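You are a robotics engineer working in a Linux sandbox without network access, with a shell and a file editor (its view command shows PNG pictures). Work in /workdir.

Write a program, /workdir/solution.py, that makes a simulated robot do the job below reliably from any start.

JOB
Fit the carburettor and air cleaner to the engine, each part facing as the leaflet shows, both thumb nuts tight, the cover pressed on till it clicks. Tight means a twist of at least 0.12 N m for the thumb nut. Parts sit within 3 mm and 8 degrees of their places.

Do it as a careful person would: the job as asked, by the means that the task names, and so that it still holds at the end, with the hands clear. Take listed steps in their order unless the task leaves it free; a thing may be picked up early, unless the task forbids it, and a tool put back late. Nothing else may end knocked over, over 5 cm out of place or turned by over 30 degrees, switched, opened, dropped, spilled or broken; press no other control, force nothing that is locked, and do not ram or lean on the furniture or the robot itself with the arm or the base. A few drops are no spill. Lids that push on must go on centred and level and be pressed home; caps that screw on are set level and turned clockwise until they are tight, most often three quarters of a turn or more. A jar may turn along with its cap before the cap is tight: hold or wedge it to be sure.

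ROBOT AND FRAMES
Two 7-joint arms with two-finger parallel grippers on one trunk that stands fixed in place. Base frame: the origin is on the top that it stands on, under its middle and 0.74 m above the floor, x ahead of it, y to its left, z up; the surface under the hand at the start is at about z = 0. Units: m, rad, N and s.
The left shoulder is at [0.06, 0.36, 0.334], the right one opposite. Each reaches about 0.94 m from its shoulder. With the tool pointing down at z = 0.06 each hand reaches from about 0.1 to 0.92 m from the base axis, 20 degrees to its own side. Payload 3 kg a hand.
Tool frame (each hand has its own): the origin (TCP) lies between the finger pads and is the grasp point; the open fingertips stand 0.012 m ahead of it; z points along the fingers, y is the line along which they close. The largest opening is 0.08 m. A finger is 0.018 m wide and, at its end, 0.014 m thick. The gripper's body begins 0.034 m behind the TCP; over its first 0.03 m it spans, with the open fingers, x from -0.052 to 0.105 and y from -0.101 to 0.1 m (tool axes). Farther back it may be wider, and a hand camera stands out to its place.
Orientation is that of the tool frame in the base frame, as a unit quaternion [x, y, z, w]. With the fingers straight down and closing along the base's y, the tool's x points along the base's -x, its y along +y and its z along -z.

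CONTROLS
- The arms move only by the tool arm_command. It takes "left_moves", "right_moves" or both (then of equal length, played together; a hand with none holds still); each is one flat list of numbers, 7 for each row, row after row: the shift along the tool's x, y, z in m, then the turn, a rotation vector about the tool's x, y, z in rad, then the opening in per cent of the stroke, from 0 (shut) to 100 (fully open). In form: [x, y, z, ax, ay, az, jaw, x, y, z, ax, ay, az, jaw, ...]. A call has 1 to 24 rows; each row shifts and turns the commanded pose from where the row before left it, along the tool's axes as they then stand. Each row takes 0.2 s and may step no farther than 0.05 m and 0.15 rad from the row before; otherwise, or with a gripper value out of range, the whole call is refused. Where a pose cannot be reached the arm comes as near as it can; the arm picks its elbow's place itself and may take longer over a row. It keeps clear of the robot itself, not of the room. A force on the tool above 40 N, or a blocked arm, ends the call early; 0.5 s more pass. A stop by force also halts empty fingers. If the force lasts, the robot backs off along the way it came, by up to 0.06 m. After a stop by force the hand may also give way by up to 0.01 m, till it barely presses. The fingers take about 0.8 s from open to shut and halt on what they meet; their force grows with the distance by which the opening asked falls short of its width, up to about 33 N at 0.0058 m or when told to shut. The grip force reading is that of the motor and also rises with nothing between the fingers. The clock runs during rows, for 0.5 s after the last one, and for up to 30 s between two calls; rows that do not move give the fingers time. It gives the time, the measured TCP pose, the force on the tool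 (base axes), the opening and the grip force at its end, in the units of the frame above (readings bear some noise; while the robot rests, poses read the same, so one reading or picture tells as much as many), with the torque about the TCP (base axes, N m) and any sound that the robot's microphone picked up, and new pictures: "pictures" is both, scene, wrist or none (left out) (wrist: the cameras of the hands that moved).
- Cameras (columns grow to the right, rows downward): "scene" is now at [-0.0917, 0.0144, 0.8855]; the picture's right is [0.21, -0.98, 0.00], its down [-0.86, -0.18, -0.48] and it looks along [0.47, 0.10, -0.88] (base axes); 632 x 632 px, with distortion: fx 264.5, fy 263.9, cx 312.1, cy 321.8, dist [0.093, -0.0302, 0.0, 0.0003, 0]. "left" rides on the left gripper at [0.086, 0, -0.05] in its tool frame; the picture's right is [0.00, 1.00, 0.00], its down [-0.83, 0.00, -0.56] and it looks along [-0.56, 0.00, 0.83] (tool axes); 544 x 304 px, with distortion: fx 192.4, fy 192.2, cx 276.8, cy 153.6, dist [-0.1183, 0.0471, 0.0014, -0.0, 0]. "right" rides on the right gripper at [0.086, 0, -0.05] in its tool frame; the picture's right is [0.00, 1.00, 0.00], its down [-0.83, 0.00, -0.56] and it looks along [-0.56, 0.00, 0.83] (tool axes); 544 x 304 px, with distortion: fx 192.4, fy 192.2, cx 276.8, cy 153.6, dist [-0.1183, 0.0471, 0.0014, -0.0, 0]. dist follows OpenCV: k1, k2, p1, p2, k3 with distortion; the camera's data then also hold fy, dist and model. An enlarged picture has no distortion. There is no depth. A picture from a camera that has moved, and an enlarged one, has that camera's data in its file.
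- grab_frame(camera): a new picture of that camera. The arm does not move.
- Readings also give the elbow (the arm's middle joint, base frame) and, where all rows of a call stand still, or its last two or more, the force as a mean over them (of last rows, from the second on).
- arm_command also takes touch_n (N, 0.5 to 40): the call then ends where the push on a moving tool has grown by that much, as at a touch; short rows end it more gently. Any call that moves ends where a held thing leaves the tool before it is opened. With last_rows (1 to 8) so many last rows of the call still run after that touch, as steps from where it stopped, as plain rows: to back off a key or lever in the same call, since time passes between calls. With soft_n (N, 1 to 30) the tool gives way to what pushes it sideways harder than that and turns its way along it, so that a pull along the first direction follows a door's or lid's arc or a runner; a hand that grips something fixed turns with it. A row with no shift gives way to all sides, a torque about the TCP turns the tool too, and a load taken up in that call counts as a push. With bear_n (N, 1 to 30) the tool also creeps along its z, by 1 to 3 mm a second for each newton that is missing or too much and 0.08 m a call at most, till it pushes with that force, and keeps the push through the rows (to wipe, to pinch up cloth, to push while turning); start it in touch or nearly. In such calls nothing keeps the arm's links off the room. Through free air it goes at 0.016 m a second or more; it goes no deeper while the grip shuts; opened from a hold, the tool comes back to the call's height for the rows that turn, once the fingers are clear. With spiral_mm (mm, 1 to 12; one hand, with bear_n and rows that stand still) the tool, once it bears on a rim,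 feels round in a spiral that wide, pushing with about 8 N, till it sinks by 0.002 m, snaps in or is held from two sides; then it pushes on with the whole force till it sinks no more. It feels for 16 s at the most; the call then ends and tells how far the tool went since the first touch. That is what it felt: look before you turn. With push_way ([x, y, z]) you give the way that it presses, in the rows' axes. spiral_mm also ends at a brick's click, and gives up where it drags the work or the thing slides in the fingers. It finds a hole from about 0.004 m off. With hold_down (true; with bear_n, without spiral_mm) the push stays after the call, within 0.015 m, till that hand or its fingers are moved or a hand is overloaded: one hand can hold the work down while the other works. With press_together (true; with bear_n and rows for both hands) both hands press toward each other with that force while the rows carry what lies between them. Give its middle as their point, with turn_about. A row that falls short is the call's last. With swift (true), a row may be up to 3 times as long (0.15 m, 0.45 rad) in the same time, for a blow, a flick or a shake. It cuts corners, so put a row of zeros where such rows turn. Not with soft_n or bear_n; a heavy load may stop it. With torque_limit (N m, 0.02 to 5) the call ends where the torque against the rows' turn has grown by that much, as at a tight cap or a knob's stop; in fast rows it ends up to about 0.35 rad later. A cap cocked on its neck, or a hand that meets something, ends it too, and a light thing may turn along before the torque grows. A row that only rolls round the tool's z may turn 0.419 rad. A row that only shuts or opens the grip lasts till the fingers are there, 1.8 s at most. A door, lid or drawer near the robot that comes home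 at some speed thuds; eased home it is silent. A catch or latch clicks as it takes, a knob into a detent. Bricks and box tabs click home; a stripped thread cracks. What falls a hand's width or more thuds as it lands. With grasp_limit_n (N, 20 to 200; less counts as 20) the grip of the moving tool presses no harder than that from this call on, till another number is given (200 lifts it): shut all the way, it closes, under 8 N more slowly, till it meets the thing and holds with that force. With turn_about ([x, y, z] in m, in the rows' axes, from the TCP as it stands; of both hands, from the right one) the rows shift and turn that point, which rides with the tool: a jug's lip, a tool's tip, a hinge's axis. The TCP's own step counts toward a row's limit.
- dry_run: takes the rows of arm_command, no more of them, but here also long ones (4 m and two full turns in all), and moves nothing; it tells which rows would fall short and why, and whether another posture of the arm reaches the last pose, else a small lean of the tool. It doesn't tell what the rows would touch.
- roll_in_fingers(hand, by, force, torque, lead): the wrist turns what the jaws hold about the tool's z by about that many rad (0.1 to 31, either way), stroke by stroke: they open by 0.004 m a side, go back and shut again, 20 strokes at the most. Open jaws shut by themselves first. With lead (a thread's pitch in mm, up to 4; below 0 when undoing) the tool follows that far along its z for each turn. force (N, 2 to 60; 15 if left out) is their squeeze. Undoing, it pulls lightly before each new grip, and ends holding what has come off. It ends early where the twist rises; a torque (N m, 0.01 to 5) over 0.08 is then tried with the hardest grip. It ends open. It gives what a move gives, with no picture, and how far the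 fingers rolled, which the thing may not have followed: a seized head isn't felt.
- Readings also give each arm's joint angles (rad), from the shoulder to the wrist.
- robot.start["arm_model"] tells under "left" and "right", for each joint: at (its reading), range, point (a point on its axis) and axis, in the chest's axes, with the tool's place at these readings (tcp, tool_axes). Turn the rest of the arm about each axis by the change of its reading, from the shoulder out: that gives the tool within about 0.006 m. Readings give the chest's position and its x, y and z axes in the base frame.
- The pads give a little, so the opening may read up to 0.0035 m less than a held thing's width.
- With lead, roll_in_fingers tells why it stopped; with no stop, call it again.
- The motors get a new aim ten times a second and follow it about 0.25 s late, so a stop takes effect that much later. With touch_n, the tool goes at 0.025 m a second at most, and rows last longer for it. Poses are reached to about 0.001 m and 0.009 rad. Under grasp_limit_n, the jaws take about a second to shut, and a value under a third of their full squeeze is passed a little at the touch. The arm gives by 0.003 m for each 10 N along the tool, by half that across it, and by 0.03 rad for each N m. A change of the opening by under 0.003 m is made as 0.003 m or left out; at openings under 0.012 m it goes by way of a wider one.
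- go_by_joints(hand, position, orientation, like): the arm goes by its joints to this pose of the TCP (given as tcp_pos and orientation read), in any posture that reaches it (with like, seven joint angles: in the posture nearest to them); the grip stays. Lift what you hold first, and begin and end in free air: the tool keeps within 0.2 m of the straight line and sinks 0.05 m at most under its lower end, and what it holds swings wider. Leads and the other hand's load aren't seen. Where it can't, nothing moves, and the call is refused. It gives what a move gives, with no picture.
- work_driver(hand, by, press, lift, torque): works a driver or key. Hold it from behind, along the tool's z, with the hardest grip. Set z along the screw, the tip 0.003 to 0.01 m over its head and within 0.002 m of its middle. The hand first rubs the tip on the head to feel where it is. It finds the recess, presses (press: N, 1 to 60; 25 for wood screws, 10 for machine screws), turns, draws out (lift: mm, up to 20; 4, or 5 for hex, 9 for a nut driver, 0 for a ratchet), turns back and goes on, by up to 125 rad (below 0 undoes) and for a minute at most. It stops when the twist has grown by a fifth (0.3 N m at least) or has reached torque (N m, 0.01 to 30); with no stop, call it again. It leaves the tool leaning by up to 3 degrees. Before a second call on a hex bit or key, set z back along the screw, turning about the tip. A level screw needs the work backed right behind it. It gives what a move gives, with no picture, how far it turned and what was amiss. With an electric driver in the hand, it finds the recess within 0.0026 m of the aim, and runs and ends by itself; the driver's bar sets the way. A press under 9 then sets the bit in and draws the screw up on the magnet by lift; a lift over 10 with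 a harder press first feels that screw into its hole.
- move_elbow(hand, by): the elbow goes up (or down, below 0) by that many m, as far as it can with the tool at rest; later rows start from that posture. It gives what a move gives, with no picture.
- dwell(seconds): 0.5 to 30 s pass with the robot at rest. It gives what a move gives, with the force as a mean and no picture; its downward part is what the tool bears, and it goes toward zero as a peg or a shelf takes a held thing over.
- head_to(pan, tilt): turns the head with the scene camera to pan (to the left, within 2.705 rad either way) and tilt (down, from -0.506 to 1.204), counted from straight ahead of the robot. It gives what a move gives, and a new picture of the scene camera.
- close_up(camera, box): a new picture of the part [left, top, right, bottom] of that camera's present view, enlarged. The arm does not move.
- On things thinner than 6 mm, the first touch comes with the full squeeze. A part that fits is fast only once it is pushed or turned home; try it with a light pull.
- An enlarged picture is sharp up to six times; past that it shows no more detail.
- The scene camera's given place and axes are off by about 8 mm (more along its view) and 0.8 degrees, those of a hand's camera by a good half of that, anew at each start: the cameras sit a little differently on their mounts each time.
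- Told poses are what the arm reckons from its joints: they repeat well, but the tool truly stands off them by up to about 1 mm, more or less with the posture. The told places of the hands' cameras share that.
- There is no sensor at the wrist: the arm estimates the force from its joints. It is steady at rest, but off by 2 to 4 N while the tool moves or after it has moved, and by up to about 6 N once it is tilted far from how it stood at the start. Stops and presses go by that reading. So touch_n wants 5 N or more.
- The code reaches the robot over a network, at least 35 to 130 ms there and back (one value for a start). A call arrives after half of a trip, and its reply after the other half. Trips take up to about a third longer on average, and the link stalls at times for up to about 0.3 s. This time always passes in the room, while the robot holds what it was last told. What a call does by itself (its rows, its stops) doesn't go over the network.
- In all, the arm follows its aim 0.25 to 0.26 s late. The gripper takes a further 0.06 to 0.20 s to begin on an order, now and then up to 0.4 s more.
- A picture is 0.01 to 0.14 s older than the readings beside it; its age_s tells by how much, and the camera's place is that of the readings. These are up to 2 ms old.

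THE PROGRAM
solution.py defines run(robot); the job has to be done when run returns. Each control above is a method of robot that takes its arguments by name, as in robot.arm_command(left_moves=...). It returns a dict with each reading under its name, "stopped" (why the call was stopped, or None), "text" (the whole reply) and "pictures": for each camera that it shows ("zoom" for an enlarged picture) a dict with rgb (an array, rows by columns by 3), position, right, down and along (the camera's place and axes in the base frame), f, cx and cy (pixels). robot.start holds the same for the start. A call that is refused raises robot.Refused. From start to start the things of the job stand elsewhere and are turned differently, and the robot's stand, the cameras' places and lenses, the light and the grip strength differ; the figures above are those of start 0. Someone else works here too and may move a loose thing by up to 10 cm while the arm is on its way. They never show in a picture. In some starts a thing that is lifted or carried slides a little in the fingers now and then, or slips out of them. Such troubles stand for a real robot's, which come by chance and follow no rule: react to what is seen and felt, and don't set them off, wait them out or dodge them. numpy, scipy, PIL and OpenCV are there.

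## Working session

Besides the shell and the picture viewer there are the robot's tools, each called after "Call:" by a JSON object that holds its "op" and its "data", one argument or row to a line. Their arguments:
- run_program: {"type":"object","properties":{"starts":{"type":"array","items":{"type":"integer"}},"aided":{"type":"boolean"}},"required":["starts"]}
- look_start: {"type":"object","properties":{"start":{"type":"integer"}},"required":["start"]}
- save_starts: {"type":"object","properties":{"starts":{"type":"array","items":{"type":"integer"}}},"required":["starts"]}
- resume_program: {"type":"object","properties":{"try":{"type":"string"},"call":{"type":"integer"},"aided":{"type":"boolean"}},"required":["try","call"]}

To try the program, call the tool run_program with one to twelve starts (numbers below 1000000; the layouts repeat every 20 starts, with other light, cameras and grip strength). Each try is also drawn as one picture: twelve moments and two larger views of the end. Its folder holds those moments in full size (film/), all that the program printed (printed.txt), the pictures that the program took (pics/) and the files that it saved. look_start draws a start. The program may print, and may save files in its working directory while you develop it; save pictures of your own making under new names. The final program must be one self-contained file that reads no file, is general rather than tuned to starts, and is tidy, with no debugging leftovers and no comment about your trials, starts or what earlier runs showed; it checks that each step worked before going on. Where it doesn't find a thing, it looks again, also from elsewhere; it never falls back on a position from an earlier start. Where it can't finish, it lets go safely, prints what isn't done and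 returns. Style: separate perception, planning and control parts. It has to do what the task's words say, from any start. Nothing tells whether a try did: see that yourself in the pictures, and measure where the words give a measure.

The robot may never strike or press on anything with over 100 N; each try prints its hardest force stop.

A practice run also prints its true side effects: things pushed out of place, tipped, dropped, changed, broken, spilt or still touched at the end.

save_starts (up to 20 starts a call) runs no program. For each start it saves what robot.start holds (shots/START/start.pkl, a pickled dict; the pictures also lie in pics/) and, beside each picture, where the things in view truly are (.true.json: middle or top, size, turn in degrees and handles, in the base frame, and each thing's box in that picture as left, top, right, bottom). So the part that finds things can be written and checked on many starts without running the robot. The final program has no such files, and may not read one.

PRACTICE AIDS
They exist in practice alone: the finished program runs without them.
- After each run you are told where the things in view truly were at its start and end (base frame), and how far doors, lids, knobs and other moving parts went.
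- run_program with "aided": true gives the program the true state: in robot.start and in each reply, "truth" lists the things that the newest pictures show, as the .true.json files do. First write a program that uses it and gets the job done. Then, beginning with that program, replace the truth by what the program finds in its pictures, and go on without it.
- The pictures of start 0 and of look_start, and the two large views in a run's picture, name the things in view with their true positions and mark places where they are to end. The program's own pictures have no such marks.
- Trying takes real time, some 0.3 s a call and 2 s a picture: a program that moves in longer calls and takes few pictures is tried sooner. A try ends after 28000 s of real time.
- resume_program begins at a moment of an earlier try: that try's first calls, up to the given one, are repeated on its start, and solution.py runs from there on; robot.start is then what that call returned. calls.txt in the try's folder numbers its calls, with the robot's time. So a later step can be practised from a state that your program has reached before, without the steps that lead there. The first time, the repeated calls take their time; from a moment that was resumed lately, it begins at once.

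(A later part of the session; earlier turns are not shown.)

```bash
cd /workdir && wc -l src/*.py && cat src/a_geometry.py src/b_catalogue.py
```

```text
  162 src/a_geometry.py
  265 src/b_catalogue.py
  317 src/c_perception.py
  341 src/d_planning.py
  141 src/e_control.py
  445 src/f_job.py
 1671 total
"""Fit a carburettor and an air cleaner to a small engine.

The sections are: geometry, the catalogue of the kit, perception, planning,
control, and the job that ties them together. Poses are 4 x 4 matrices in
metres; the catalogue's dimensions are written in millimetres.
"""
from dataclasses import dataclass, field, replace
from functools import lru_cache, partial
from typing import Callable

import cv2
import numpy as np
from numpy.lib.stride_tricks import sliding_window_view
from scipy.optimize import least_squares
from scipy.spatial.transform import Rotation

MM = 1e-3
DEG = np.pi / 180


# =============================================================================
# Geometry
# =============================================================================

def frame(position=(0, 0, 0), rotation=None):
    pose = np.eye(4)
    pose[:3, 3] = position
    if rotation is not None:
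        pose[:3, :3] = rotation
    return pose


def shift(x=0.0, y=0.0, z=0.0):
    return frame((x, y, z))


def turn(x=0.0, y=0.0, z=0.0):
    """The turn by the rotation vector (x, y, z)."""
    return frame(rotation=cv2.Rodrigues(np.array([x, y, z], float))[0])


def inverse(pose):
    return np.linalg.inv(pose)


def apply(pose, points):
    """Points (..., n, 3) carried by one pose or by a stack of poses."""
    return points @ np.swapaxes(pose[..., :3, :3], -1, -2) + pose[..., None, :3, 3]


def nudged(pose, step):
    """The pose shifted by step[:3] and turned about its own origin by step[3:]."""
    return frame(pose[:3, 3] + step[:3], turn(*step[3:])[:3, :3] @ pose[:3, :3])


def step_between(start, end):
    """The step that nudges one pose into another."""
    twist = Rotation.from_matrix(end[:3, :3] @ start[:3, :3].T).as_rotvec()
    return np.r_[end[:3, 3] - start[:3, 3], twist]


def between(start, end, share):
    return nudged(start, share * step_between(start, end))


def is_near(first, second, distance, angle):
    step = step_between(first, second)
    return np.linalg.norm(step[:3]) < distance and np.linalg.norm(step[3:]) < angle


def tilt(pose):
    return np.arccos(np.clip(pose[..., 2, 2], -1, 1))


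def heading(pose):
    return np.arctan2(pose[1, 0], pose[0, 0])


def levelled(pose, height):
    return shift(pose[0, 3], pose[1, 3], height) @ turn(z=heading(pose))


def pointing_down(yaw=0.0, pitch=0.0):
    """A tool with its fingers down and its camera toward -x, then pitched and yawed."""
    return turn(z=yaw) @ turn(y=np.pi + pitch)


def prism(low, high, radius, half=(0, 0), at=(0, 0), taper=0.0, wall=1e3):
    """An upright solid: a rectangle grown by a radius, which may taper along x or be hollow."""
    return [*(np.array([low, high, radius, *half, *at, wall]) * MM), taper]


def block(xs, ys, zs, radius=1.0):
    half = (np.ptp(xs) / 2 - radius, np.ptp(ys) / 2 - radius)
    return prism(*zs, radius, half, (np.mean(xs), np.mean(ys)))


def clearance(solids, points):
    """Signed distance of each point from the nearest of the solids."""
    nearest = np.full(points.shape[:-1], np.inf)
    for low, high, radius, half_x, half_y, at_x, at_y, wall, taper in solids:
        x, y = np.abs(points[..., 0] - at_x), np.abs(points[..., 1] - at_y)
        core = np.clip(x - y * taper / np.sqrt(1 - taper ** 2), 0, half_x)
        across = np.hypot(x - core, np.maximum(y - half_y, 0)) - radius + taper * core
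        across = np.maximum(across, -across - wall)
        along = np.maximum(low - points[..., 2], points[..., 2] - high)
        outside = np.hypot(np.maximum(across, 0), np.maximum(along, 0))
        nearest = np.minimum(nearest, outside + np.minimum(np.maximum(across, along), 0))
    return nearest


def runs_into(solids, starts, ways, margin, rounds):
    """Whether rays come within the margin of the solids, found by stepping as far as there is room."""
    met, run = np.zeros(len(starts), bool), np.full(len(starts), 1 * MM)
    for _ in range(rounds):
        room = clearance(solids, starts + ways * run[:, None]) - margin
        met |= room < 0
        run += np.maximum(room, 1 * MM)
    return met


def box_surface(xs, ys, zs, spacing):
    """Points all over the faces of a box."""
    ticks = [np.linspace(*ends, int(np.ceil(np.ptp(ends) / spacing)) + 1) for ends in (xs, ys, zs)]
    grid = np.stack(np.meshgrid(*ticks, indexing='ij'), -1)
    on_face = np.ones(grid.shape[:3], bool)
    on_face[1:-1, 1:-1, 1:-1] = False
    return grid[on_face] * MM


def curve(corners, spacing=2.0, closed=True):
    """Evenly spaced points along a polygon, as rows of position, tangent and sheet thickness."""
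    corners = np.array(corners, float)
    if closed:
        corners = np.vstack([corners, corners[:1]])
    run = np.r_[0, np.cumsum(np.linalg.norm(np.diff(corners, axis=0), axis=1))]
    count = max(int(run[-1] / spacing) // 2 * 2, 16 if closed else 4)
    marks = (np.arange(count) + 0.5) * run[-1] / count
    behind, here, ahead = (np.column_stack([np.interp(marks + lead, run, c) for c in corners.T])
                           for lead in (-0.2, 0, 0.2))
    tangent = ahead - behind
    return np.c_[here * MM, tangent / np.linalg.norm(tangent, axis=1, keepdims=True), np.zeros(count)]


def outline(z, discs, spacing=2.0):
    """The curve round a set of discs (x, y, radius) at one height."""
    angle = np.linspace(0, 2 * np.pi, 120, endpoint=False)
    normal = np.c_[np.cos(angle), np.sin(angle)]
    discs = np.array(discs, float)
    outermost = discs[np.argmax(normal @ discs[:, :2].T + discs[:, 2], axis=1)]
    return curve(np.c_[outermost[:, :2] + outermost[:, 2:] * normal, np.full(120, z)], spacing)


def circle(z, radius, x=0.0, spacing=2.0):
    return outline(z, [(x, 0, radius)], spacing)


def sheet(rim, holes, thickness):
    """The top edges of a thin sheet, each running with the material on its left."""
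    edges = np.vstack([rim, np.vstack(holes) * [1, 1, 1, -1, -1, -1, 1]])
    edges[:, 6] = thickness * MM
    return edges


# =============================================================================
# Catalogue: the kit, the leaflet's steps, the bench and the hand
# =============================================================================

STUD_X = 22.0               # the studs stand this far either side of the bore
STUD_HEIGHT = 71.5          # above the flange
FLANGE_Z = 0.098            # height of the engine's flange, m
BOARD_Z = 0.010             # height of the kit board's top, m
THREAD_PITCH = 1.0 * MM


@dataclass(frozen=True)
class Grip:
    """Where the pads meet a part, in the part's frame."""
    point: tuple            # midway between the pads, mm
    angle: float            # of the closing line from the part's y axis, degrees
    width: float            # mm
    bite: float = 5.0       # how far the fingertips go past the point, mm
    margin: float = 8.0     # gap on each side while the fingers come down, mm
    bottoms: bool = False   # whether the fingertips go on down till they touch
    cost: float = 0.0

    @property
    def opening(self):
        return min((self.width + 2 * self.margin) * MM, STROKE)

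    @property
    def release(self):
        return (self.width + 2 * min(self.margin, 4)) * MM


@dataclass(eq=False)
class Shape:
    """A part in its own frame: origin under its middle, z up, x along the studs."""
    name: str
    colours: list           # colours of the palette, each with points whose image shows it
    height: float
    edges: list             # crisp curves
    solids: list
    shafts: list = field(default_factory=list)      # upright cylinders: x, radius, low, high
    fold: int = 0           # symmetry about z; 0 for a round part
    grips: list = field(default_factory=list)
    pitches: tuple = (0, 12, -12, 22, 32, 42)       # of the hand about the closing line, degrees
    rests: tuple = ()       # the other ways up in which it can lie
    two_sided: bool = False
    squeeze: float = 20.0   # limit of the grip force, N

    def __post_init__(self):
        self.edges = np.vstack(self.edges)
        self.height *= MM
        self.middle = np.array([0, 0, self.height / 2])
        self.radius = np.hypot(*self.edges[:, :2].T).max()
        self.hull = np.vstack([self.edges[::3, :3], self.edges[::3, :3] * [1, 1, 0]])


def twins(shape, count=8, flipped=False):
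    """The motions that leave the shape as it is; flipped includes turning it over."""
    count = shape.fold or count
    turns = [turn(z=2 * np.pi * k / count) for k in range(count)]
    if flipped and shape.two_sided:
        turns += [shift(z=shape.height) @ UPSIDE_DOWN @ twin for twin in turns]
    return turns


def right_way_up(shape, hold):
    """The motion that turns a two-sided part over if the hand holds it from below."""
    return shift(z=shape.height) @ UPSIDE_DOWN if shape.two_sided and hold[2, 2] > 0 else np.eye(4)


def nearest_twin(shape, pose, wanted):
    """Of the poses that look the same, the one that is turned most like the wanted one."""
    return max((pose @ twin for twin in twins(shape, 180, flipped=True)),
               key=lambda twin: np.sum(twin[:3, :3] * wanted[:3, :3]))


def lozenge(z, inset=0.0):
    return outline(z, [(0, 0, 19 - inset), (STUD_X, 0, 9 - inset), (-STUD_X, 0, 9 - inset)])


def lozenge_solid(low, high):
    return prism(low, high, 19, (STUD_X, 0), taper=10 / STUD_X)


def plate(z, xs, ys, radius):
    return outline(z, [(x - np.sign(x) * radius, y - np.sign(y) * radius, radius)
                       for x in xs for y in ys])


def holes(z, bore, stud):
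    return [circle(z, bore), circle(z, stud, STUD_X), circle(z, stud, -STUD_X)]


def ring_of_points(z, radius, x=0.0, y=0.0):
    return circle(z, radius, spacing=1e3)[:, :3] + np.array([x, y, 0]) * MM


ON_SIDE, UPSIDE_DOWN = turn(x=np.pi / 2), turn(x=np.pi)
STUDS = (STUD_X, -STUD_X)

# The engine's frame lies on its flange: x toward the spark plug, y away from the crankshaft.
ENGINE = Shape(
    'engine', [('steel', ring_of_points(0, 14))], 0, fold=2,
    edges=[lozenge(0, 0.15), circle(-0.6, 8.8), *(circle(STUD_HEIGHT, 1.7, x) for x in STUDS)],
    shafts=[(x, 3, 3, STUD_HEIGHT - 1.5) for x in STUDS],
    solids=[lozenge_solid(-10, 0), *(prism(0, STUD_HEIGHT - 1.3, 3, at=(x, 0)) for x in STUDS)])
ENGINE_BODY = [
    *(prism(0, STUD_HEIGHT, 3, at=(x, 0)) for x in STUDS), lozenge_solid(-10, 0),
    block((-40, 60), (-35, 35), (-88, -10)),        # cylinder
    block((-108, -35), (-42, 42), (-88, -6)),       # crankcase
    block((-80, -60), (-65, 0), (-55, -31)),        # crankshaft
    block((60, 103), (-10, 10), (-55, -30)),        # spark plug
    block((-95, 90), (-65, 65), (-88, -78))]        # stand
BARE_STAND = np.vstack([ring_of_points(-78, 3, 76, y) for y in (-28, 28)])
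BENCH = [
    block((-900, 900), (-400, 500), (-200, -98)),   # table
    block((-410, 410), (-150, 150), (-200, -88))]   # kit board
RAILS = [block((x + side - 2.3, x + side + 2.3), (y - half, y + half), (-88, -79))     # for the flat parts
         for x, y, half in ((-175, -85, 22), (-175, -5, 22), (-365, -75, 26)) for side in (-14.3, 14.3)]
LECTERN = [block((-295, 265), (-3, 200), (-50, 330))]       # it carries the leaflet
LECTERN_PLACE = shift(0, 0.163, -FLANGE_Z) @ turn(x=-36 * DEG)

GASKET = Shape(
    'gasket', [('mint', ring_of_points(1.5, 14))], 1.5, fold=2, two_sided=True,
    edges=[sheet(lozenge(1.5, 0.05), holes(1.5, 9, 3.55), 0.9)],
    solids=[lozenge_solid(0, 1.5)],
    grips=[Grip((0, 0, 0.75), 0, 38), Grip((0, 0, 1.5), 0, 38, bite=0, bottoms=True, cost=2)],
    pitches=(0, 12, 22))

INSULATOR = Shape(
    'insulator block', [('brown', ring_of_points(8, 14))], 16, fold=2, two_sided=True, squeeze=200,
    edges=[lozenge(15.7), lozenge(0.3), *holes(16, 9.6, 4.1), *holes(0, 9.6, 4.1)],
    solids=[lozenge_solid(0, 16)],
    grips=[Grip((0, 0, 10), 0, 38), Grip((0, 0, 10), 27, 38, cost=0.1),
           Grip((0, 0, 10), -27, 38, cost=0.1), Grip((0, 0, 10), 90, 62, cost=0.3)],
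    pitches=(0, 12, -12, 22, 32, 42, 52))

BAFFLE = Shape(
    'baffle plate', [('steel', ring_of_points(1.5, 15))], 1.5, fold=1,
    edges=[sheet(plate(1.5, (-33.9, 33.9), (-29.6, 26.8), 5), holes(1.5, 9, 3.5), 0.8),
           curve([(-28.8, 27, 2), (-28.8, 27, 24.3), (28.8, 27, 24.3), (28.8, 27, 2)], closed=False)],
    solids=[block((-34, 34), (-29.5, 27), (0, 1.5), 5), block((-28.5, 28.5), (26.5, 29), (0, 23.5))],
    grips=[Grip((0, 0, 0.75), 90, 68), Grip((0, 0, 1.5), 90, 68, bite=0, bottoms=True, cost=2)],
    pitches=(0, 12, -12, 22, -22, 32, -32))

CARBURETTOR = Shape(
    'carburettor', [('steel', ring_of_points(34, 13)), ('red', ring_of_points(21, 2, y=-28)),
                    ('brass', np.linspace((-14, 19, 28.5), (14, 19, 28.5), 9) * MM)],
    34, fold=1, squeeze=200,
    edges=[plate(34, (-28.9, 28.9), (-15.9, 15.9), 5.4), *holes(34, 9.6, 4.2)],
    solids=[block((-29, 29), (-16, 16), (0, 34), 5.4), block((-19, 19), (-21, 19.5), (4, 30)),
            prism(9, 25, 8, at=(0, -26)), block((-38, 34), (-10, 10), (4, 22))],
    grips=[Grip((0, 0, 29), 90, 58)])

BASE = Shape(
    'filter base', [('black', ring_of_points(4, 45))], 14, fold=2, squeeze=200,
    edges=[sheet(circle(3.3, 61, spacing=5), holes(3.3, 8.9, 3.45), 2.2),
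           circle(7, 33, spacing=4), circle(7, 34.8, spacing=4),
           circle(12.7, 54.5, spacing=5), circle(12.7, 56.4, spacing=5)],
    solids=[prism(0, 3.5, 60.8), prism(0, 7.2, 35, wall=2), prism(0, 12.9, 56.8, wall=2.4)],
    grips=[Grip((0, 0, 7), angle, 70, bite=1.8, margin=2.8, bottoms=True) for angle in (90, 45, 0, -45)],
    pitches=(0,))

NUT = Shape(
    'thumb nut', [('brass', ring_of_points(8.5, 5.5))], 17, rests=(ON_SIDE,), two_sided=True,
    squeeze=200,
    edges=[circle(16.7, 7.9, spacing=1.3), circle(17, 4.1), circle(0.3, 7.9, spacing=1.3), circle(0, 4.1)],
    shafts=[(0, 8, 1, 16)], solids=[prism(0, 17, 7.9)],
    grips=[Grip((0, 0, 12), 0, 16, margin=6)], pitches=(0, 12, -12, 22, 32))

ELEMENT = Shape(
    'filter element', [('orange', ring_of_points(32, 41))], 32, two_sided=True,
    edges=[circle(z, radius, spacing=4) for z in (0, 32) for radius in (36, 46)],
    solids=[prism(0, 32, 46, wall=10)],
    grips=[Grip((0, 41, 26), 0, 10, margin=6)], pitches=(0, 12, -12, 22, 32))

SLEEVE = Shape(
    'pre-filter sleeve', [('yellow', ring_of_points(28, 50))], 30, two_sided=True,
    edges=[circle(z, radius, spacing=4) for z in (0.5, 29.5) for radius in (47, 53.5)],
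    solids=[prism(0, 30, 53.5, wall=6.5)],
    grips=[Grip((0, 50.2, 26), 0, 6.5, bite=4, margin=6)], pitches=(0, 12, -12, 22, 32))

COVER = Shape(
    'filter cover', [('purple', ring_of_points(38, 35))], 56, squeeze=200,
    edges=[circle(0, 61, spacing=4), circle(36.3, 60.3, spacing=4), circle(56.5, 15.9)],
    shafts=[(0, 61, 2, 34), (0, 17.5, 43, 55)],
    solids=[prism(0, 36.5, 61), prism(0, 41, 40), prism(0, 54.5, 17.5)],
    grips=[Grip((0, 0, 50), 0, 35)], pitches=(0, 12, 22, 32))


@dataclass(frozen=True)
class Step:
    """A step of the leaflet. Levels are those of a part's underside above the flange."""
    shape: Shape
    level: float            # when it is seated
    guided: float           # from here down it can no longer miss its place
    x: float = 0.0

    @property
    def seat(self):
        return shift(self.x * MM, 0, self.level * MM)


LEAFLET = [
    Step(GASKET, 0, 62),
    Step(INSULATOR, 1.5, 58),
    Step(BAFFLE, 17.5, 62),
    Step(GASKET, 19, 62),
    Step(CARBURETTOR, 20.5, 55),
    Step(BASE, 54.5, 63),
    Step(NUT, 58.5, 67.5, x=STUD_X),
    Step(NUT, 58.5, 67.5, x=-STUD_X),
    Step(ELEMENT, 58.5, 60.5),
    Step(SLEEVE, 58.5, 80),
    Step(COVER, 58.5, 68),
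]


@lru_cache(maxsize=None)
def assembly(steps):
    """The engine's flange and studs with the parts of these steps on them, as one shape."""
    edges, solids, shafts, colours = [ENGINE.edges], list(ENGINE.solids), list(ENGINE.shafts), ENGINE.colours
    for step in steps:
        x, _, z = offset = step.seat[:3, 3]
        edges.append(step.shape.edges + np.r_[offset, np.zeros(4)])
        solids += [np.add(solid, [z, z, 0, 0, 0, x, 0, 0, 0]) for solid in step.shape.solids]
        shafts += [np.add(shaft, [step.x, 0, step.level, step.level]) for shaft in step.shape.shafts]
        colours = [(colour, points + offset) for colour, points in step.shape.colours]
    return Shape('engine', colours, 0, edges, solids, shafts, fold=2)


# Typical colours of everything on the bench, as red, green and blue.
PALETTE = {
    'wood': (153, 136, 98), 'mat': (77, 101, 80), 'blue': (50, 64, 82), 'mint': (91, 155, 108),
    'brown': (89, 47, 32), 'steel': (180, 184, 173), 'black': (45, 44, 41), 'brass': (184, 142, 39),
    'orange': (207, 83, 45), 'yellow': (208, 190, 48), 'purple': (104, 66, 86), 'red': (205, 50, 42),
}

# The hand, in its tool frame.
CAMERA_MOUNT = frame((0.0862, 0, -0.0505), (turn(y=-34.16 * DEG) @ turn(z=np.pi / 2))[:3, :3])
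FINGERTIP = 0.012
STROKE = 0.08
HOUSING = ((-19, 19), (-102, 102), (-59, -34))      # the part of the gripper that the camera sees
HAND_BOXES = [                                      # x, y, z and the spacing of points on them
    ((-17, 17), (-48, 48), (-59, -34), 4),          # between the fingers
    ((-19, 19), (48, 102), (-59, -34), 13), ((-19, 19), (-102, -48), (-59, -34), 13),
    ((-22, 22), (-102, 102), (-110, -59), 11),
    ((-52, -30), (-35, 35), (-85, -43), 12),        # connector
    ((22, 75), (-15, 15), (-83, -60), 15),          # camera bracket
    ((75, 108), (-15, 15), (-83, -47), 12),         # camera
    ((-50, 50), (-50, 90), (-230, -110), 25)]       # wrist


def finger_boxes(opening):
    inner = opening / MM / 2
    steps = ((14, (-6, 12)), (20, (-16, -6)), (26, (-34, -16)))
    return [((-9, 9), (side * inner, side * (inner + thick)), zs)
            for side in (1, -1) for thick, zs in steps]


@lru_cache(maxsize=None)
def hand_points(opening):
    return np.vstack([*(box_surface(*box, 4.5) for box in finger_boxes(opening)),
                      *(box_surface(*box) for box in HAND_BOXES)])
```

```bash
cd /workdir && cat src/c_perception.py | head -520
```

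```text
# =============================================================================
# Perception
# =============================================================================

class View:
    """An undistorted picture of a hand camera, with the hand's state when it was taken."""

    def __init__(self, picture, tool, opening, mount):
        self.rgb = picture['rgb']
        self.focal, self.centre = picture['f'], np.array([picture['cx'], picture['cy']])
        self.size = np.array(self.rgb.shape[1::-1])
        self.tool, self.mount = tool, mount
        self.gripper = ([block(*box) for box in (*finger_boxes(opening), HOUSING)], tool)
        self.tone = cv2.GaussianBlur(np.log(self.rgb.astype(np.float32) + 25), (0, 0), 0.9)
        self.shares = None

    @property
    def camera(self):
        return self.tool @ self.mount

    def project(self, points):
        """Pixels of points that are given in the camera's frame."""
        return points[..., :2] / np.maximum(points[..., 2:], 0.01) * self.focal + self.centre

    def pixels(self, points):
        return self.project(apply(inverse(self.camera), np.atleast_2d(points)))

    def inside(self, pixels, border=2):
        return np.all((pixels > border) & (pixels < self.size - 1 - border), axis=-1)

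    def pixel_size(self, point):
        return apply(inverse(self.camera), np.atleast_2d(point))[0, 2] / self.focal

    def colour_share(self, colour):
        """For each pixel, how surely it has this colour of the palette rather than another."""
        if self.shares is None:
            self.shares = colour_shares(self.tone)
        return self.shares[colour]


def sample(image, pixels):
    pixels = np.asarray(pixels, np.float32)
    flat = pixels.reshape(len(pixels), -1, 2)
    values = cv2.remap(image, flat, None, cv2.INTER_LINEAR, borderMode=cv2.BORDER_REPLICATE)
    return values.reshape(pixels.shape[:-1] + image.shape[2:])


def colour_shares(tone):
    """Softly sorts the pixels into the palette, by hue far more than by brightness."""
    axes = np.array([[12, -12, 0], [4.5, 4.5, -9], [0.9, 0.9, 0.9]], np.float32).T
    palette = np.log(np.array(list(PALETTE.values()), np.float32) + 25) @ axes
    score = (tone.reshape(-1, 3) @ axes) @ palette.T - 0.5 * (palette ** 2).sum(1)
    score = np.exp(np.maximum(score - score.max(1, keepdims=True), -30))
    score /= score.sum(1, keepdims=True)
    return {name: score[:, k].reshape(tone.shape[:2]).copy() for k, name in enumerate(PALETTE)}


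def visible_edges(shape, pose, view, screens=(), thorough=True):
    """The shape's edges and the limbs of its shafts, as far as the camera can see them.

    Screens are other bodies that may hide it, each as its solids and its pose.
    """
    eye = (inverse(pose) @ view.camera)[:3, 3]
    edges = [shape.edges]
    for x, radius, low, high in np.reshape(shape.shafts, (-1, 4)) * MM:
        spread = np.arccos(min(radius / np.hypot(eye[0] - x, eye[1]), 1))
        for angle in np.arctan2(eye[1], eye[0] - x) + np.array([spread, -spread]):
            edges += [(x + radius * np.cos(angle), radius * np.sin(angle), z, 0, 0, 1, 0)
                      for z in np.arange(low, high, 2 * MM)]
    edges = np.vstack(edges)
    sight = eye - edges[:, :3]
    sight /= np.linalg.norm(sight, axis=1, keepdims=True)
    seen = ~runs_into(shape.solids, edges[:, :3], sight, -0.25 * MM, 20 if thorough else 3)
    seen &= np.abs((sight * edges[:, 3:6]).sum(1)) < 0.96
    edges, sight = edges[seen], sight[seen]
    # Where the side of a sheet shows, its outline is the lower edge.
    edges[:, 2] -= edges[:, 6] * (edges[:, 4] * sight[:, 0] > edges[:, 3] * sight[:, 1])
    for solids, place in (view.gripper, *screens) if thorough else ():
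        relative = inverse(place) @ pose
        clear = ~runs_into(solids, apply(relative, edges[:, :3]), sight @ relative[:3, :3].T, 0.4 * MM, 14)
        edges, sight = edges[clear], sight[clear]
    return edges


def project_edges(view, relative, edges):
    """Pixels and image normals of edges, for a pose relative to the camera."""
    pixels = view.project(apply(relative, edges[:, :3]))
    along = view.project(apply(relative, edges[:, :3] + 0.1 * MM * edges[:, 3:6])) - pixels
    along /= np.linalg.norm(along, axis=1, keepdims=True) + 1e-12
    return pixels, along[:, ::-1] * [1, -1]


def nearest_edges(view, pixels, normals, reach):
    """How far along each normal the picture has a clear edge, and whether it has one."""
    offsets = np.arange(-np.ceil(reach) - 2, np.ceil(reach) + 2.1, 0.5)
    spots = pixels[:, None] + offsets[:, None] * normals[:, None]
    sideways = normals[:, None, ::-1] * [1.5, -1.5]
    profile = sum(sample(view.tone, spots + k * sideways) for k in (-1, 0, 1)) / 3
    slope = np.linalg.norm(profile[:, 3:] - profile[:, :-3], axis=2) / 1.5
    before, here, after = slope[:, :-2], slope[:, 1:-1], slope[:, 2:]
    offsets = offsets[1:-4] + 0.75
    peak = (here >= before) & (here > after) & (here > 0.022)
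    merit = peak * here / (here + 0.08) * np.exp(-0.5 * (offsets / (0.6 * reach)) ** 2)
    best = (np.arange(len(pixels)), merit.argmax(1))
    bend = np.minimum(before[best] - 2 * here[best] + after[best], -1e-9)
    offset = offsets[best[1]] + np.clip(0.25 * (before[best] - after[best]) / bend, -0.25, 0.25)
    return offset, peak[best] & view.inside(pixels + offset[:, None] * normals)


@dataclass
class Sighting:
    pose: np.ndarray
    support: float          # share of the edges that the views bear out
    colour: float           # share of the part's surface that has its colour

    @property
    def merit(self):
        return self.support + 0.3 * self.colour


def better(first, second, margin=0.0):
    return second if second.merit > first.merit + margin else first


FREE = np.array([5 * MM, 5 * MM, 5 * MM, 0.15, 0.15, 0.15])
LEVEL = np.array([5 * MM, 5 * MM, 2 * MM, 1e-4, 1e-4, 0.15])
UPRIGHT = np.array([8 * MM, 8 * MM, 8 * MM, 0.012, 0.012, 0.1])
PINNED = np.array([0.5 * MM, 0.5 * MM, 0.5 * MM, 0.004, 0.004, 0.004])
STANDING = np.array([5 * MM, 5 * MM, 0.3 * MM, 1e-4, 1e-4, 0.1])
SLIDING = np.array([0.7 * MM, 0.7 * MM, 5 * MM, 0.05, 0.05, 0.03])
CLAMPED = np.array([0.25 * MM, 0.25 * MM, 0.4 * MM, 0.01, 0.01, 0.01])
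SCREWING = np.array([0.1 * MM, 0.1 * MM, 2 * MM, 1e-4, 1e-4, 1e-4])
REACHES = np.array([2.5, 2, 1.4, 1, 0.7, 0.7]) * MM
VIEW_WORTH = 40             # the edges in a view err together, so they count as this many at most


def edge_errors(view, edges, poses, reach):
    """Offsets of the picture's edges from those of poses[0], their rates toward the other
    poses, and the share that agrees. The unit is what an edge can be trusted to."""
    relative = inverse(view.camera) @ poses
    pixel = max(apply(relative[0], edges[:, :3])[:, 2].mean() / view.focal, 0.05 * MM)
    grain = max(1.0, 0.35 * MM / pixel)
    pixels, normals = project_edges(view, relative[0], edges)
    offset, found = nearest_edges(view, pixels, normals, max(reach / pixel, 1.5))
    rates = ((view.project(apply(relative[1:], edges[:, :3])) - pixels) * normals).sum(2).T
    agreeing = (found & (np.abs(offset) < 1.3 * grain)).sum()
    return (offset[found] / grain, rates[found] / grain,
            agreeing / max(view.inside(pixels).sum(), 0.6 * len(pixels)))


def colour_agreement(shape, view, pose):
    shares = [sample(view.colour_share(colour), view.pixels(apply(pose, points))).mean()
              for colour, points in shape.colours]
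    return float(np.mean(shares))


def refine(shape, views, guess, spread=FREE, screens=()):
    """The pose, expected within spread of the guess, that fits the edges in the views best."""
    centred, x = guess @ frame(shape.middle), np.zeros(6)
    probes = np.vstack([np.zeros(6), np.eye(6) * 1e-5])
    seen = [(view, visible_edges(shape, guess, view, screens)) for view in views]
    if any(len(edges) < 12 for _, edges in seen):
        return Sighting(guess, 0.0, 0.0)
    for reach in REACHES:
        poses = np.array([nudged(centred, x + probe) for probe in probes]) @ frame(-shape.middle)
        errors, rates, supports = zip(*(edge_errors(*entry, poses, reach) for entry in seen))
        errors, rates, step = np.concatenate(errors), np.vstack(rates) * 1e5, np.zeros(6)
        worth = min(1.0, VIEW_WORTH * len(views) / max(len(errors), 1))
        for width in np.geomspace(max(reach / (0.5 * MM), 1.0), 0.7, 4):
            weighted = worth * rates.T / (1 + ((errors - rates @ step) / width) ** 2)
            step = np.linalg.solve(weighted @ rates + np.diag(spread ** -2),
                                   weighted @ errors - x * spread ** -2)
        x = x + step
    pose = nudged(centred, x) @ frame(-shape.middle)
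    return Sighting(pose, min(supports), colour_agreement(shape, views[-1], pose))


def solve_mount(views, flanges):
    """The camera's true mount and the flange's pose, from where each view alone put the flange."""
    points = ENGINE.edges[::6, :3]
    first = levelled(flanges[0], FLANGE_Z)
    seen = [view.project(apply(inverse(view.camera) @ nearest_twin(ENGINE, flange, first), points))
            for view, flange in zip(views, flanges)]
    sizes = [view.pixel_size(first[:3, 3]) for view in views]
    spread = np.array([8 * MM] * 3 + [0.02] * 3 + [0.03, 0.03, 0.5 * MM, 0.002, 0.002, 0.1])

    def errors(x):
        mount, flange = nudged(CAMERA_MOUNT, x[:6]), nudged(first, x[6:])
        return [(view.project(apply(inverse(view.tool @ mount) @ flange, points)) - pixels) * size
                for view, pixels, size in zip(views, seen, sizes)]

    x = least_squares(lambda x: np.r_[np.ravel(errors(x)) / (0.8 * MM), x / spread],
                      np.zeros(12), x_scale=spread).x
    return nudged(CAMERA_MOUNT, x[:6]), nudged(first, x[6:])


def find_mount(shape, views, flanges):
    """Solves for the mount, each time after fitting the views afresh from the last result."""
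    for _ in range(2):
        mount, flange = solve_mount(views, flanges)
        for view in views:
            view.mount = mount
        flanges = [refine(shape, [view], flange, PINNED).pose for view in views]
    return solve_mount(views, flanges)


def match(shape, view, guesses, slack, spread=FREE, screens=(), tries=3):
    """Slides each guess over the picture by up to slack, and refines the likeliest ones."""
    pixel = view.pixel_size(apply(guesses[0], shape.middle[None]))
    scale = min(1.0, pixel / (min(1.1 * MM, shape.radius / 14)))
    span = int(np.ceil(slack / pixel * scale))
    small = cv2.resize(view.tone, None, fx=scale, fy=scale, interpolation=cv2.INTER_AREA)
    across, down = (cv2.Sobel(small, cv2.CV_32F, k, 1 - k, scale=0.125) for k in (1, 0))
    bearing = np.dstack([(across ** 2 - down ** 2).sum(2), 2 * (across * down).sum(2)])
    bearing /= (across ** 2 + down ** 2).sum(2)[..., None] + 0.06 ** 2
    bearing = np.pad(cv2.GaussianBlur(bearing, (0, 0), 0.8), [(span, span), (span, span), (0, 0)])
    windows = sliding_window_view(bearing, (2 * span + 1, 2 * span + 1), (0, 1))
    camera, ranked = view.camera, []
    for guess in guesses:
        edges = visible_edges(shape, guess, view, screens, thorough=len(guesses) < 10)[::2]
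        relative = inverse(camera) @ guess
        pixels, normals = project_edges(view, relative, edges)
        shown = view.inside(pixels, 1 / scale)
        if shown.sum() < 8:
            continue
        u, v = np.round((pixels[shown] + 0.5) * scale - 0.5).astype(int).T
        nx, ny = normals[shown].T
        wanted = np.c_[nx ** 2 - ny ** 2, 2 * nx * ny].astype(np.float32)
        score = np.tensordot(wanted, windows[v, u], 2) / np.sqrt(len(edges))
        row, column = np.unravel_index(score.argmax(), score.shape)
        slide = camera[:3, :2] @ (np.array([column, row]) - span) * pixel / scale
        ranked.append((score.max(), frame(slide) @ guess))
    ranked.sort(key=lambda entry: -entry[0])
    found = [refine(shape, [view], pose, spread, screens) for _, pose in ranked[:tries]]
    return max(found, key=lambda sighting: sighting.merit, default=Sighting(guesses[0], 0.0, 0.0))


WORK_AREA = np.array([[0.11, -0.8], [0.6, 0.8]])


def colour_spots(view, colour, radius, height):
    """Points at a height where the view shows a patch of the colour, the clearest first."""
    camera, cell = view.camera, max(radius / 8, 1.5 * MM)
    corners = np.array([[0, 0], [1, 0], [0, 1], [1, 1]]) * view.size
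    rays = np.c_[(corners - view.centre) / view.focal, np.ones(4)] @ camera[:3, :3].T
    ground = camera[:2, 3] + rays[:, :2] * (camera[2, 3] - height) / np.maximum(-rays[:, 2:], 0.3)
    low, high = np.maximum(ground.min(0), WORK_AREA[0]), np.minimum(ground.max(0), WORK_AREA[1])
    if np.any(high - low < 2 * cell):
        return []
    grid = np.stack(np.meshgrid(*map(np.arange, low, high, (cell, cell)), [height], indexing='ij'), -1)[:, :, 0]
    pixels = view.pixels(grid)
    patch = sample(view.colour_share(colour), pixels) * view.inside(pixels).astype(np.float32)
    size = radius / cell
    offsets = np.arange(-int(1.7 * size), int(1.7 * size) + 1)
    distance = np.hypot(*np.meshgrid(offsets, offsets))
    disc, rim = distance <= size, (distance > 1.2 * size) & (distance <= 1.7 * size)
    response = cv2.filter2D(patch, -1, disc / disc.sum() - rim / rim.sum(), borderType=cv2.BORDER_CONSTANT)
    peaks = (response == cv2.dilate(response, disc.astype(np.uint8))) & (response > 0.06)
    return list(grid[peaks][np.argsort(-response[peaks])])


def postures(shape, middle):
    """The ways in which the shape may lie with its middle at a point."""
    yaws = np.arange(0, 2 * np.pi / shape.fold, 12 * DEG) if shape.fold else [0.0]
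    leans = [np.eye(4)]
    if shape.height > 10 * MM and shape.radius > 20 * MM:
        angles = (0.25, 0.5) if shape is INSULATOR else () if shape.fold else (0.15,)
        leans += [turn(angle * np.cos(way), angle * np.sin(way))
                  for angle in angles for way in np.arange(8) * np.pi / 4]
    turns = [lean @ turn(z=yaw) for lean in leans for yaw in yaws]
    turns += [turn(z=yaw) @ rest for rest in shape.rests for yaw in np.arange(0, np.pi, 15 * DEG)]
    return [frame(middle) @ turned @ frame(-shape.middle) for turned in turns]


def settle(shape, views, sighting, screens=()):
    """Tries the sighting level and facing the other way, and keeps what fits best."""
    if shape.fold == 1:
        same, other = (refine(shape, views, sighting.pose @ turn(z=angle), screens=screens) for angle in (0, np.pi))
        sighting = better(same, other, 0.02)
    if tilt(sighting.pose) < 12 * DEG:
        middle = apply(sighting.pose, shape.middle[None])[0]
        flat = frame(middle) @ turn(z=heading(sighting.pose)) @ frame(-shape.middle)
        flat = refine(shape, views, flat, LEVEL, screens)
        if flat.support > sighting.support - 0.03:
            return flat
    return sighting


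def identify(shape, view, middle, slack, screens=()):
    """Looks for the shape, lying any way, near a point."""
    sighting = match(shape, view, postures(shape, middle), slack, screens=screens, tries=4)
    return settle(shape, [view], sighting, screens)


def track(shape, view, pose, slack, screens=()):
    """Looks for the shape near a pose, and failing that lying any way around there."""
    sighting = settle(shape, [view], match(shape, view, [pose], slack, screens=screens), screens)
    if sighting.support < 0.85:
        other = identify(shape, view, apply(pose, shape.middle[None])[0], 2 * slack, screens)
        sighting = better(sighting, other, 0.02)
    return replace(sighting, pose=nearest_twin(shape, sighting.pose, pose))


def lift_onto_bench(shape, view, pose, bench):
    """The pose drawn toward the camera till the part is no longer sunk in the bench."""
    sight = view.camera[:3, 3] - pose[:3, 3]
    sunk = -clearance(BENCH, apply(inverse(bench) @ pose, shape.hull)).min()
    return frame(sight / sight[2] * max(sunk, 0)) @ pose


def face_engine(view, flange):
    """The flange's pose with x toward the spark plug, where the stand lies bare."""
    poses = [flange @ twin for twin in twins(ENGINE)]
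    return max(poses, key=lambda pose: sample(view.colour_share('blue'),
                                              view.pixels(apply(pose, BARE_STAND))).mean())
```

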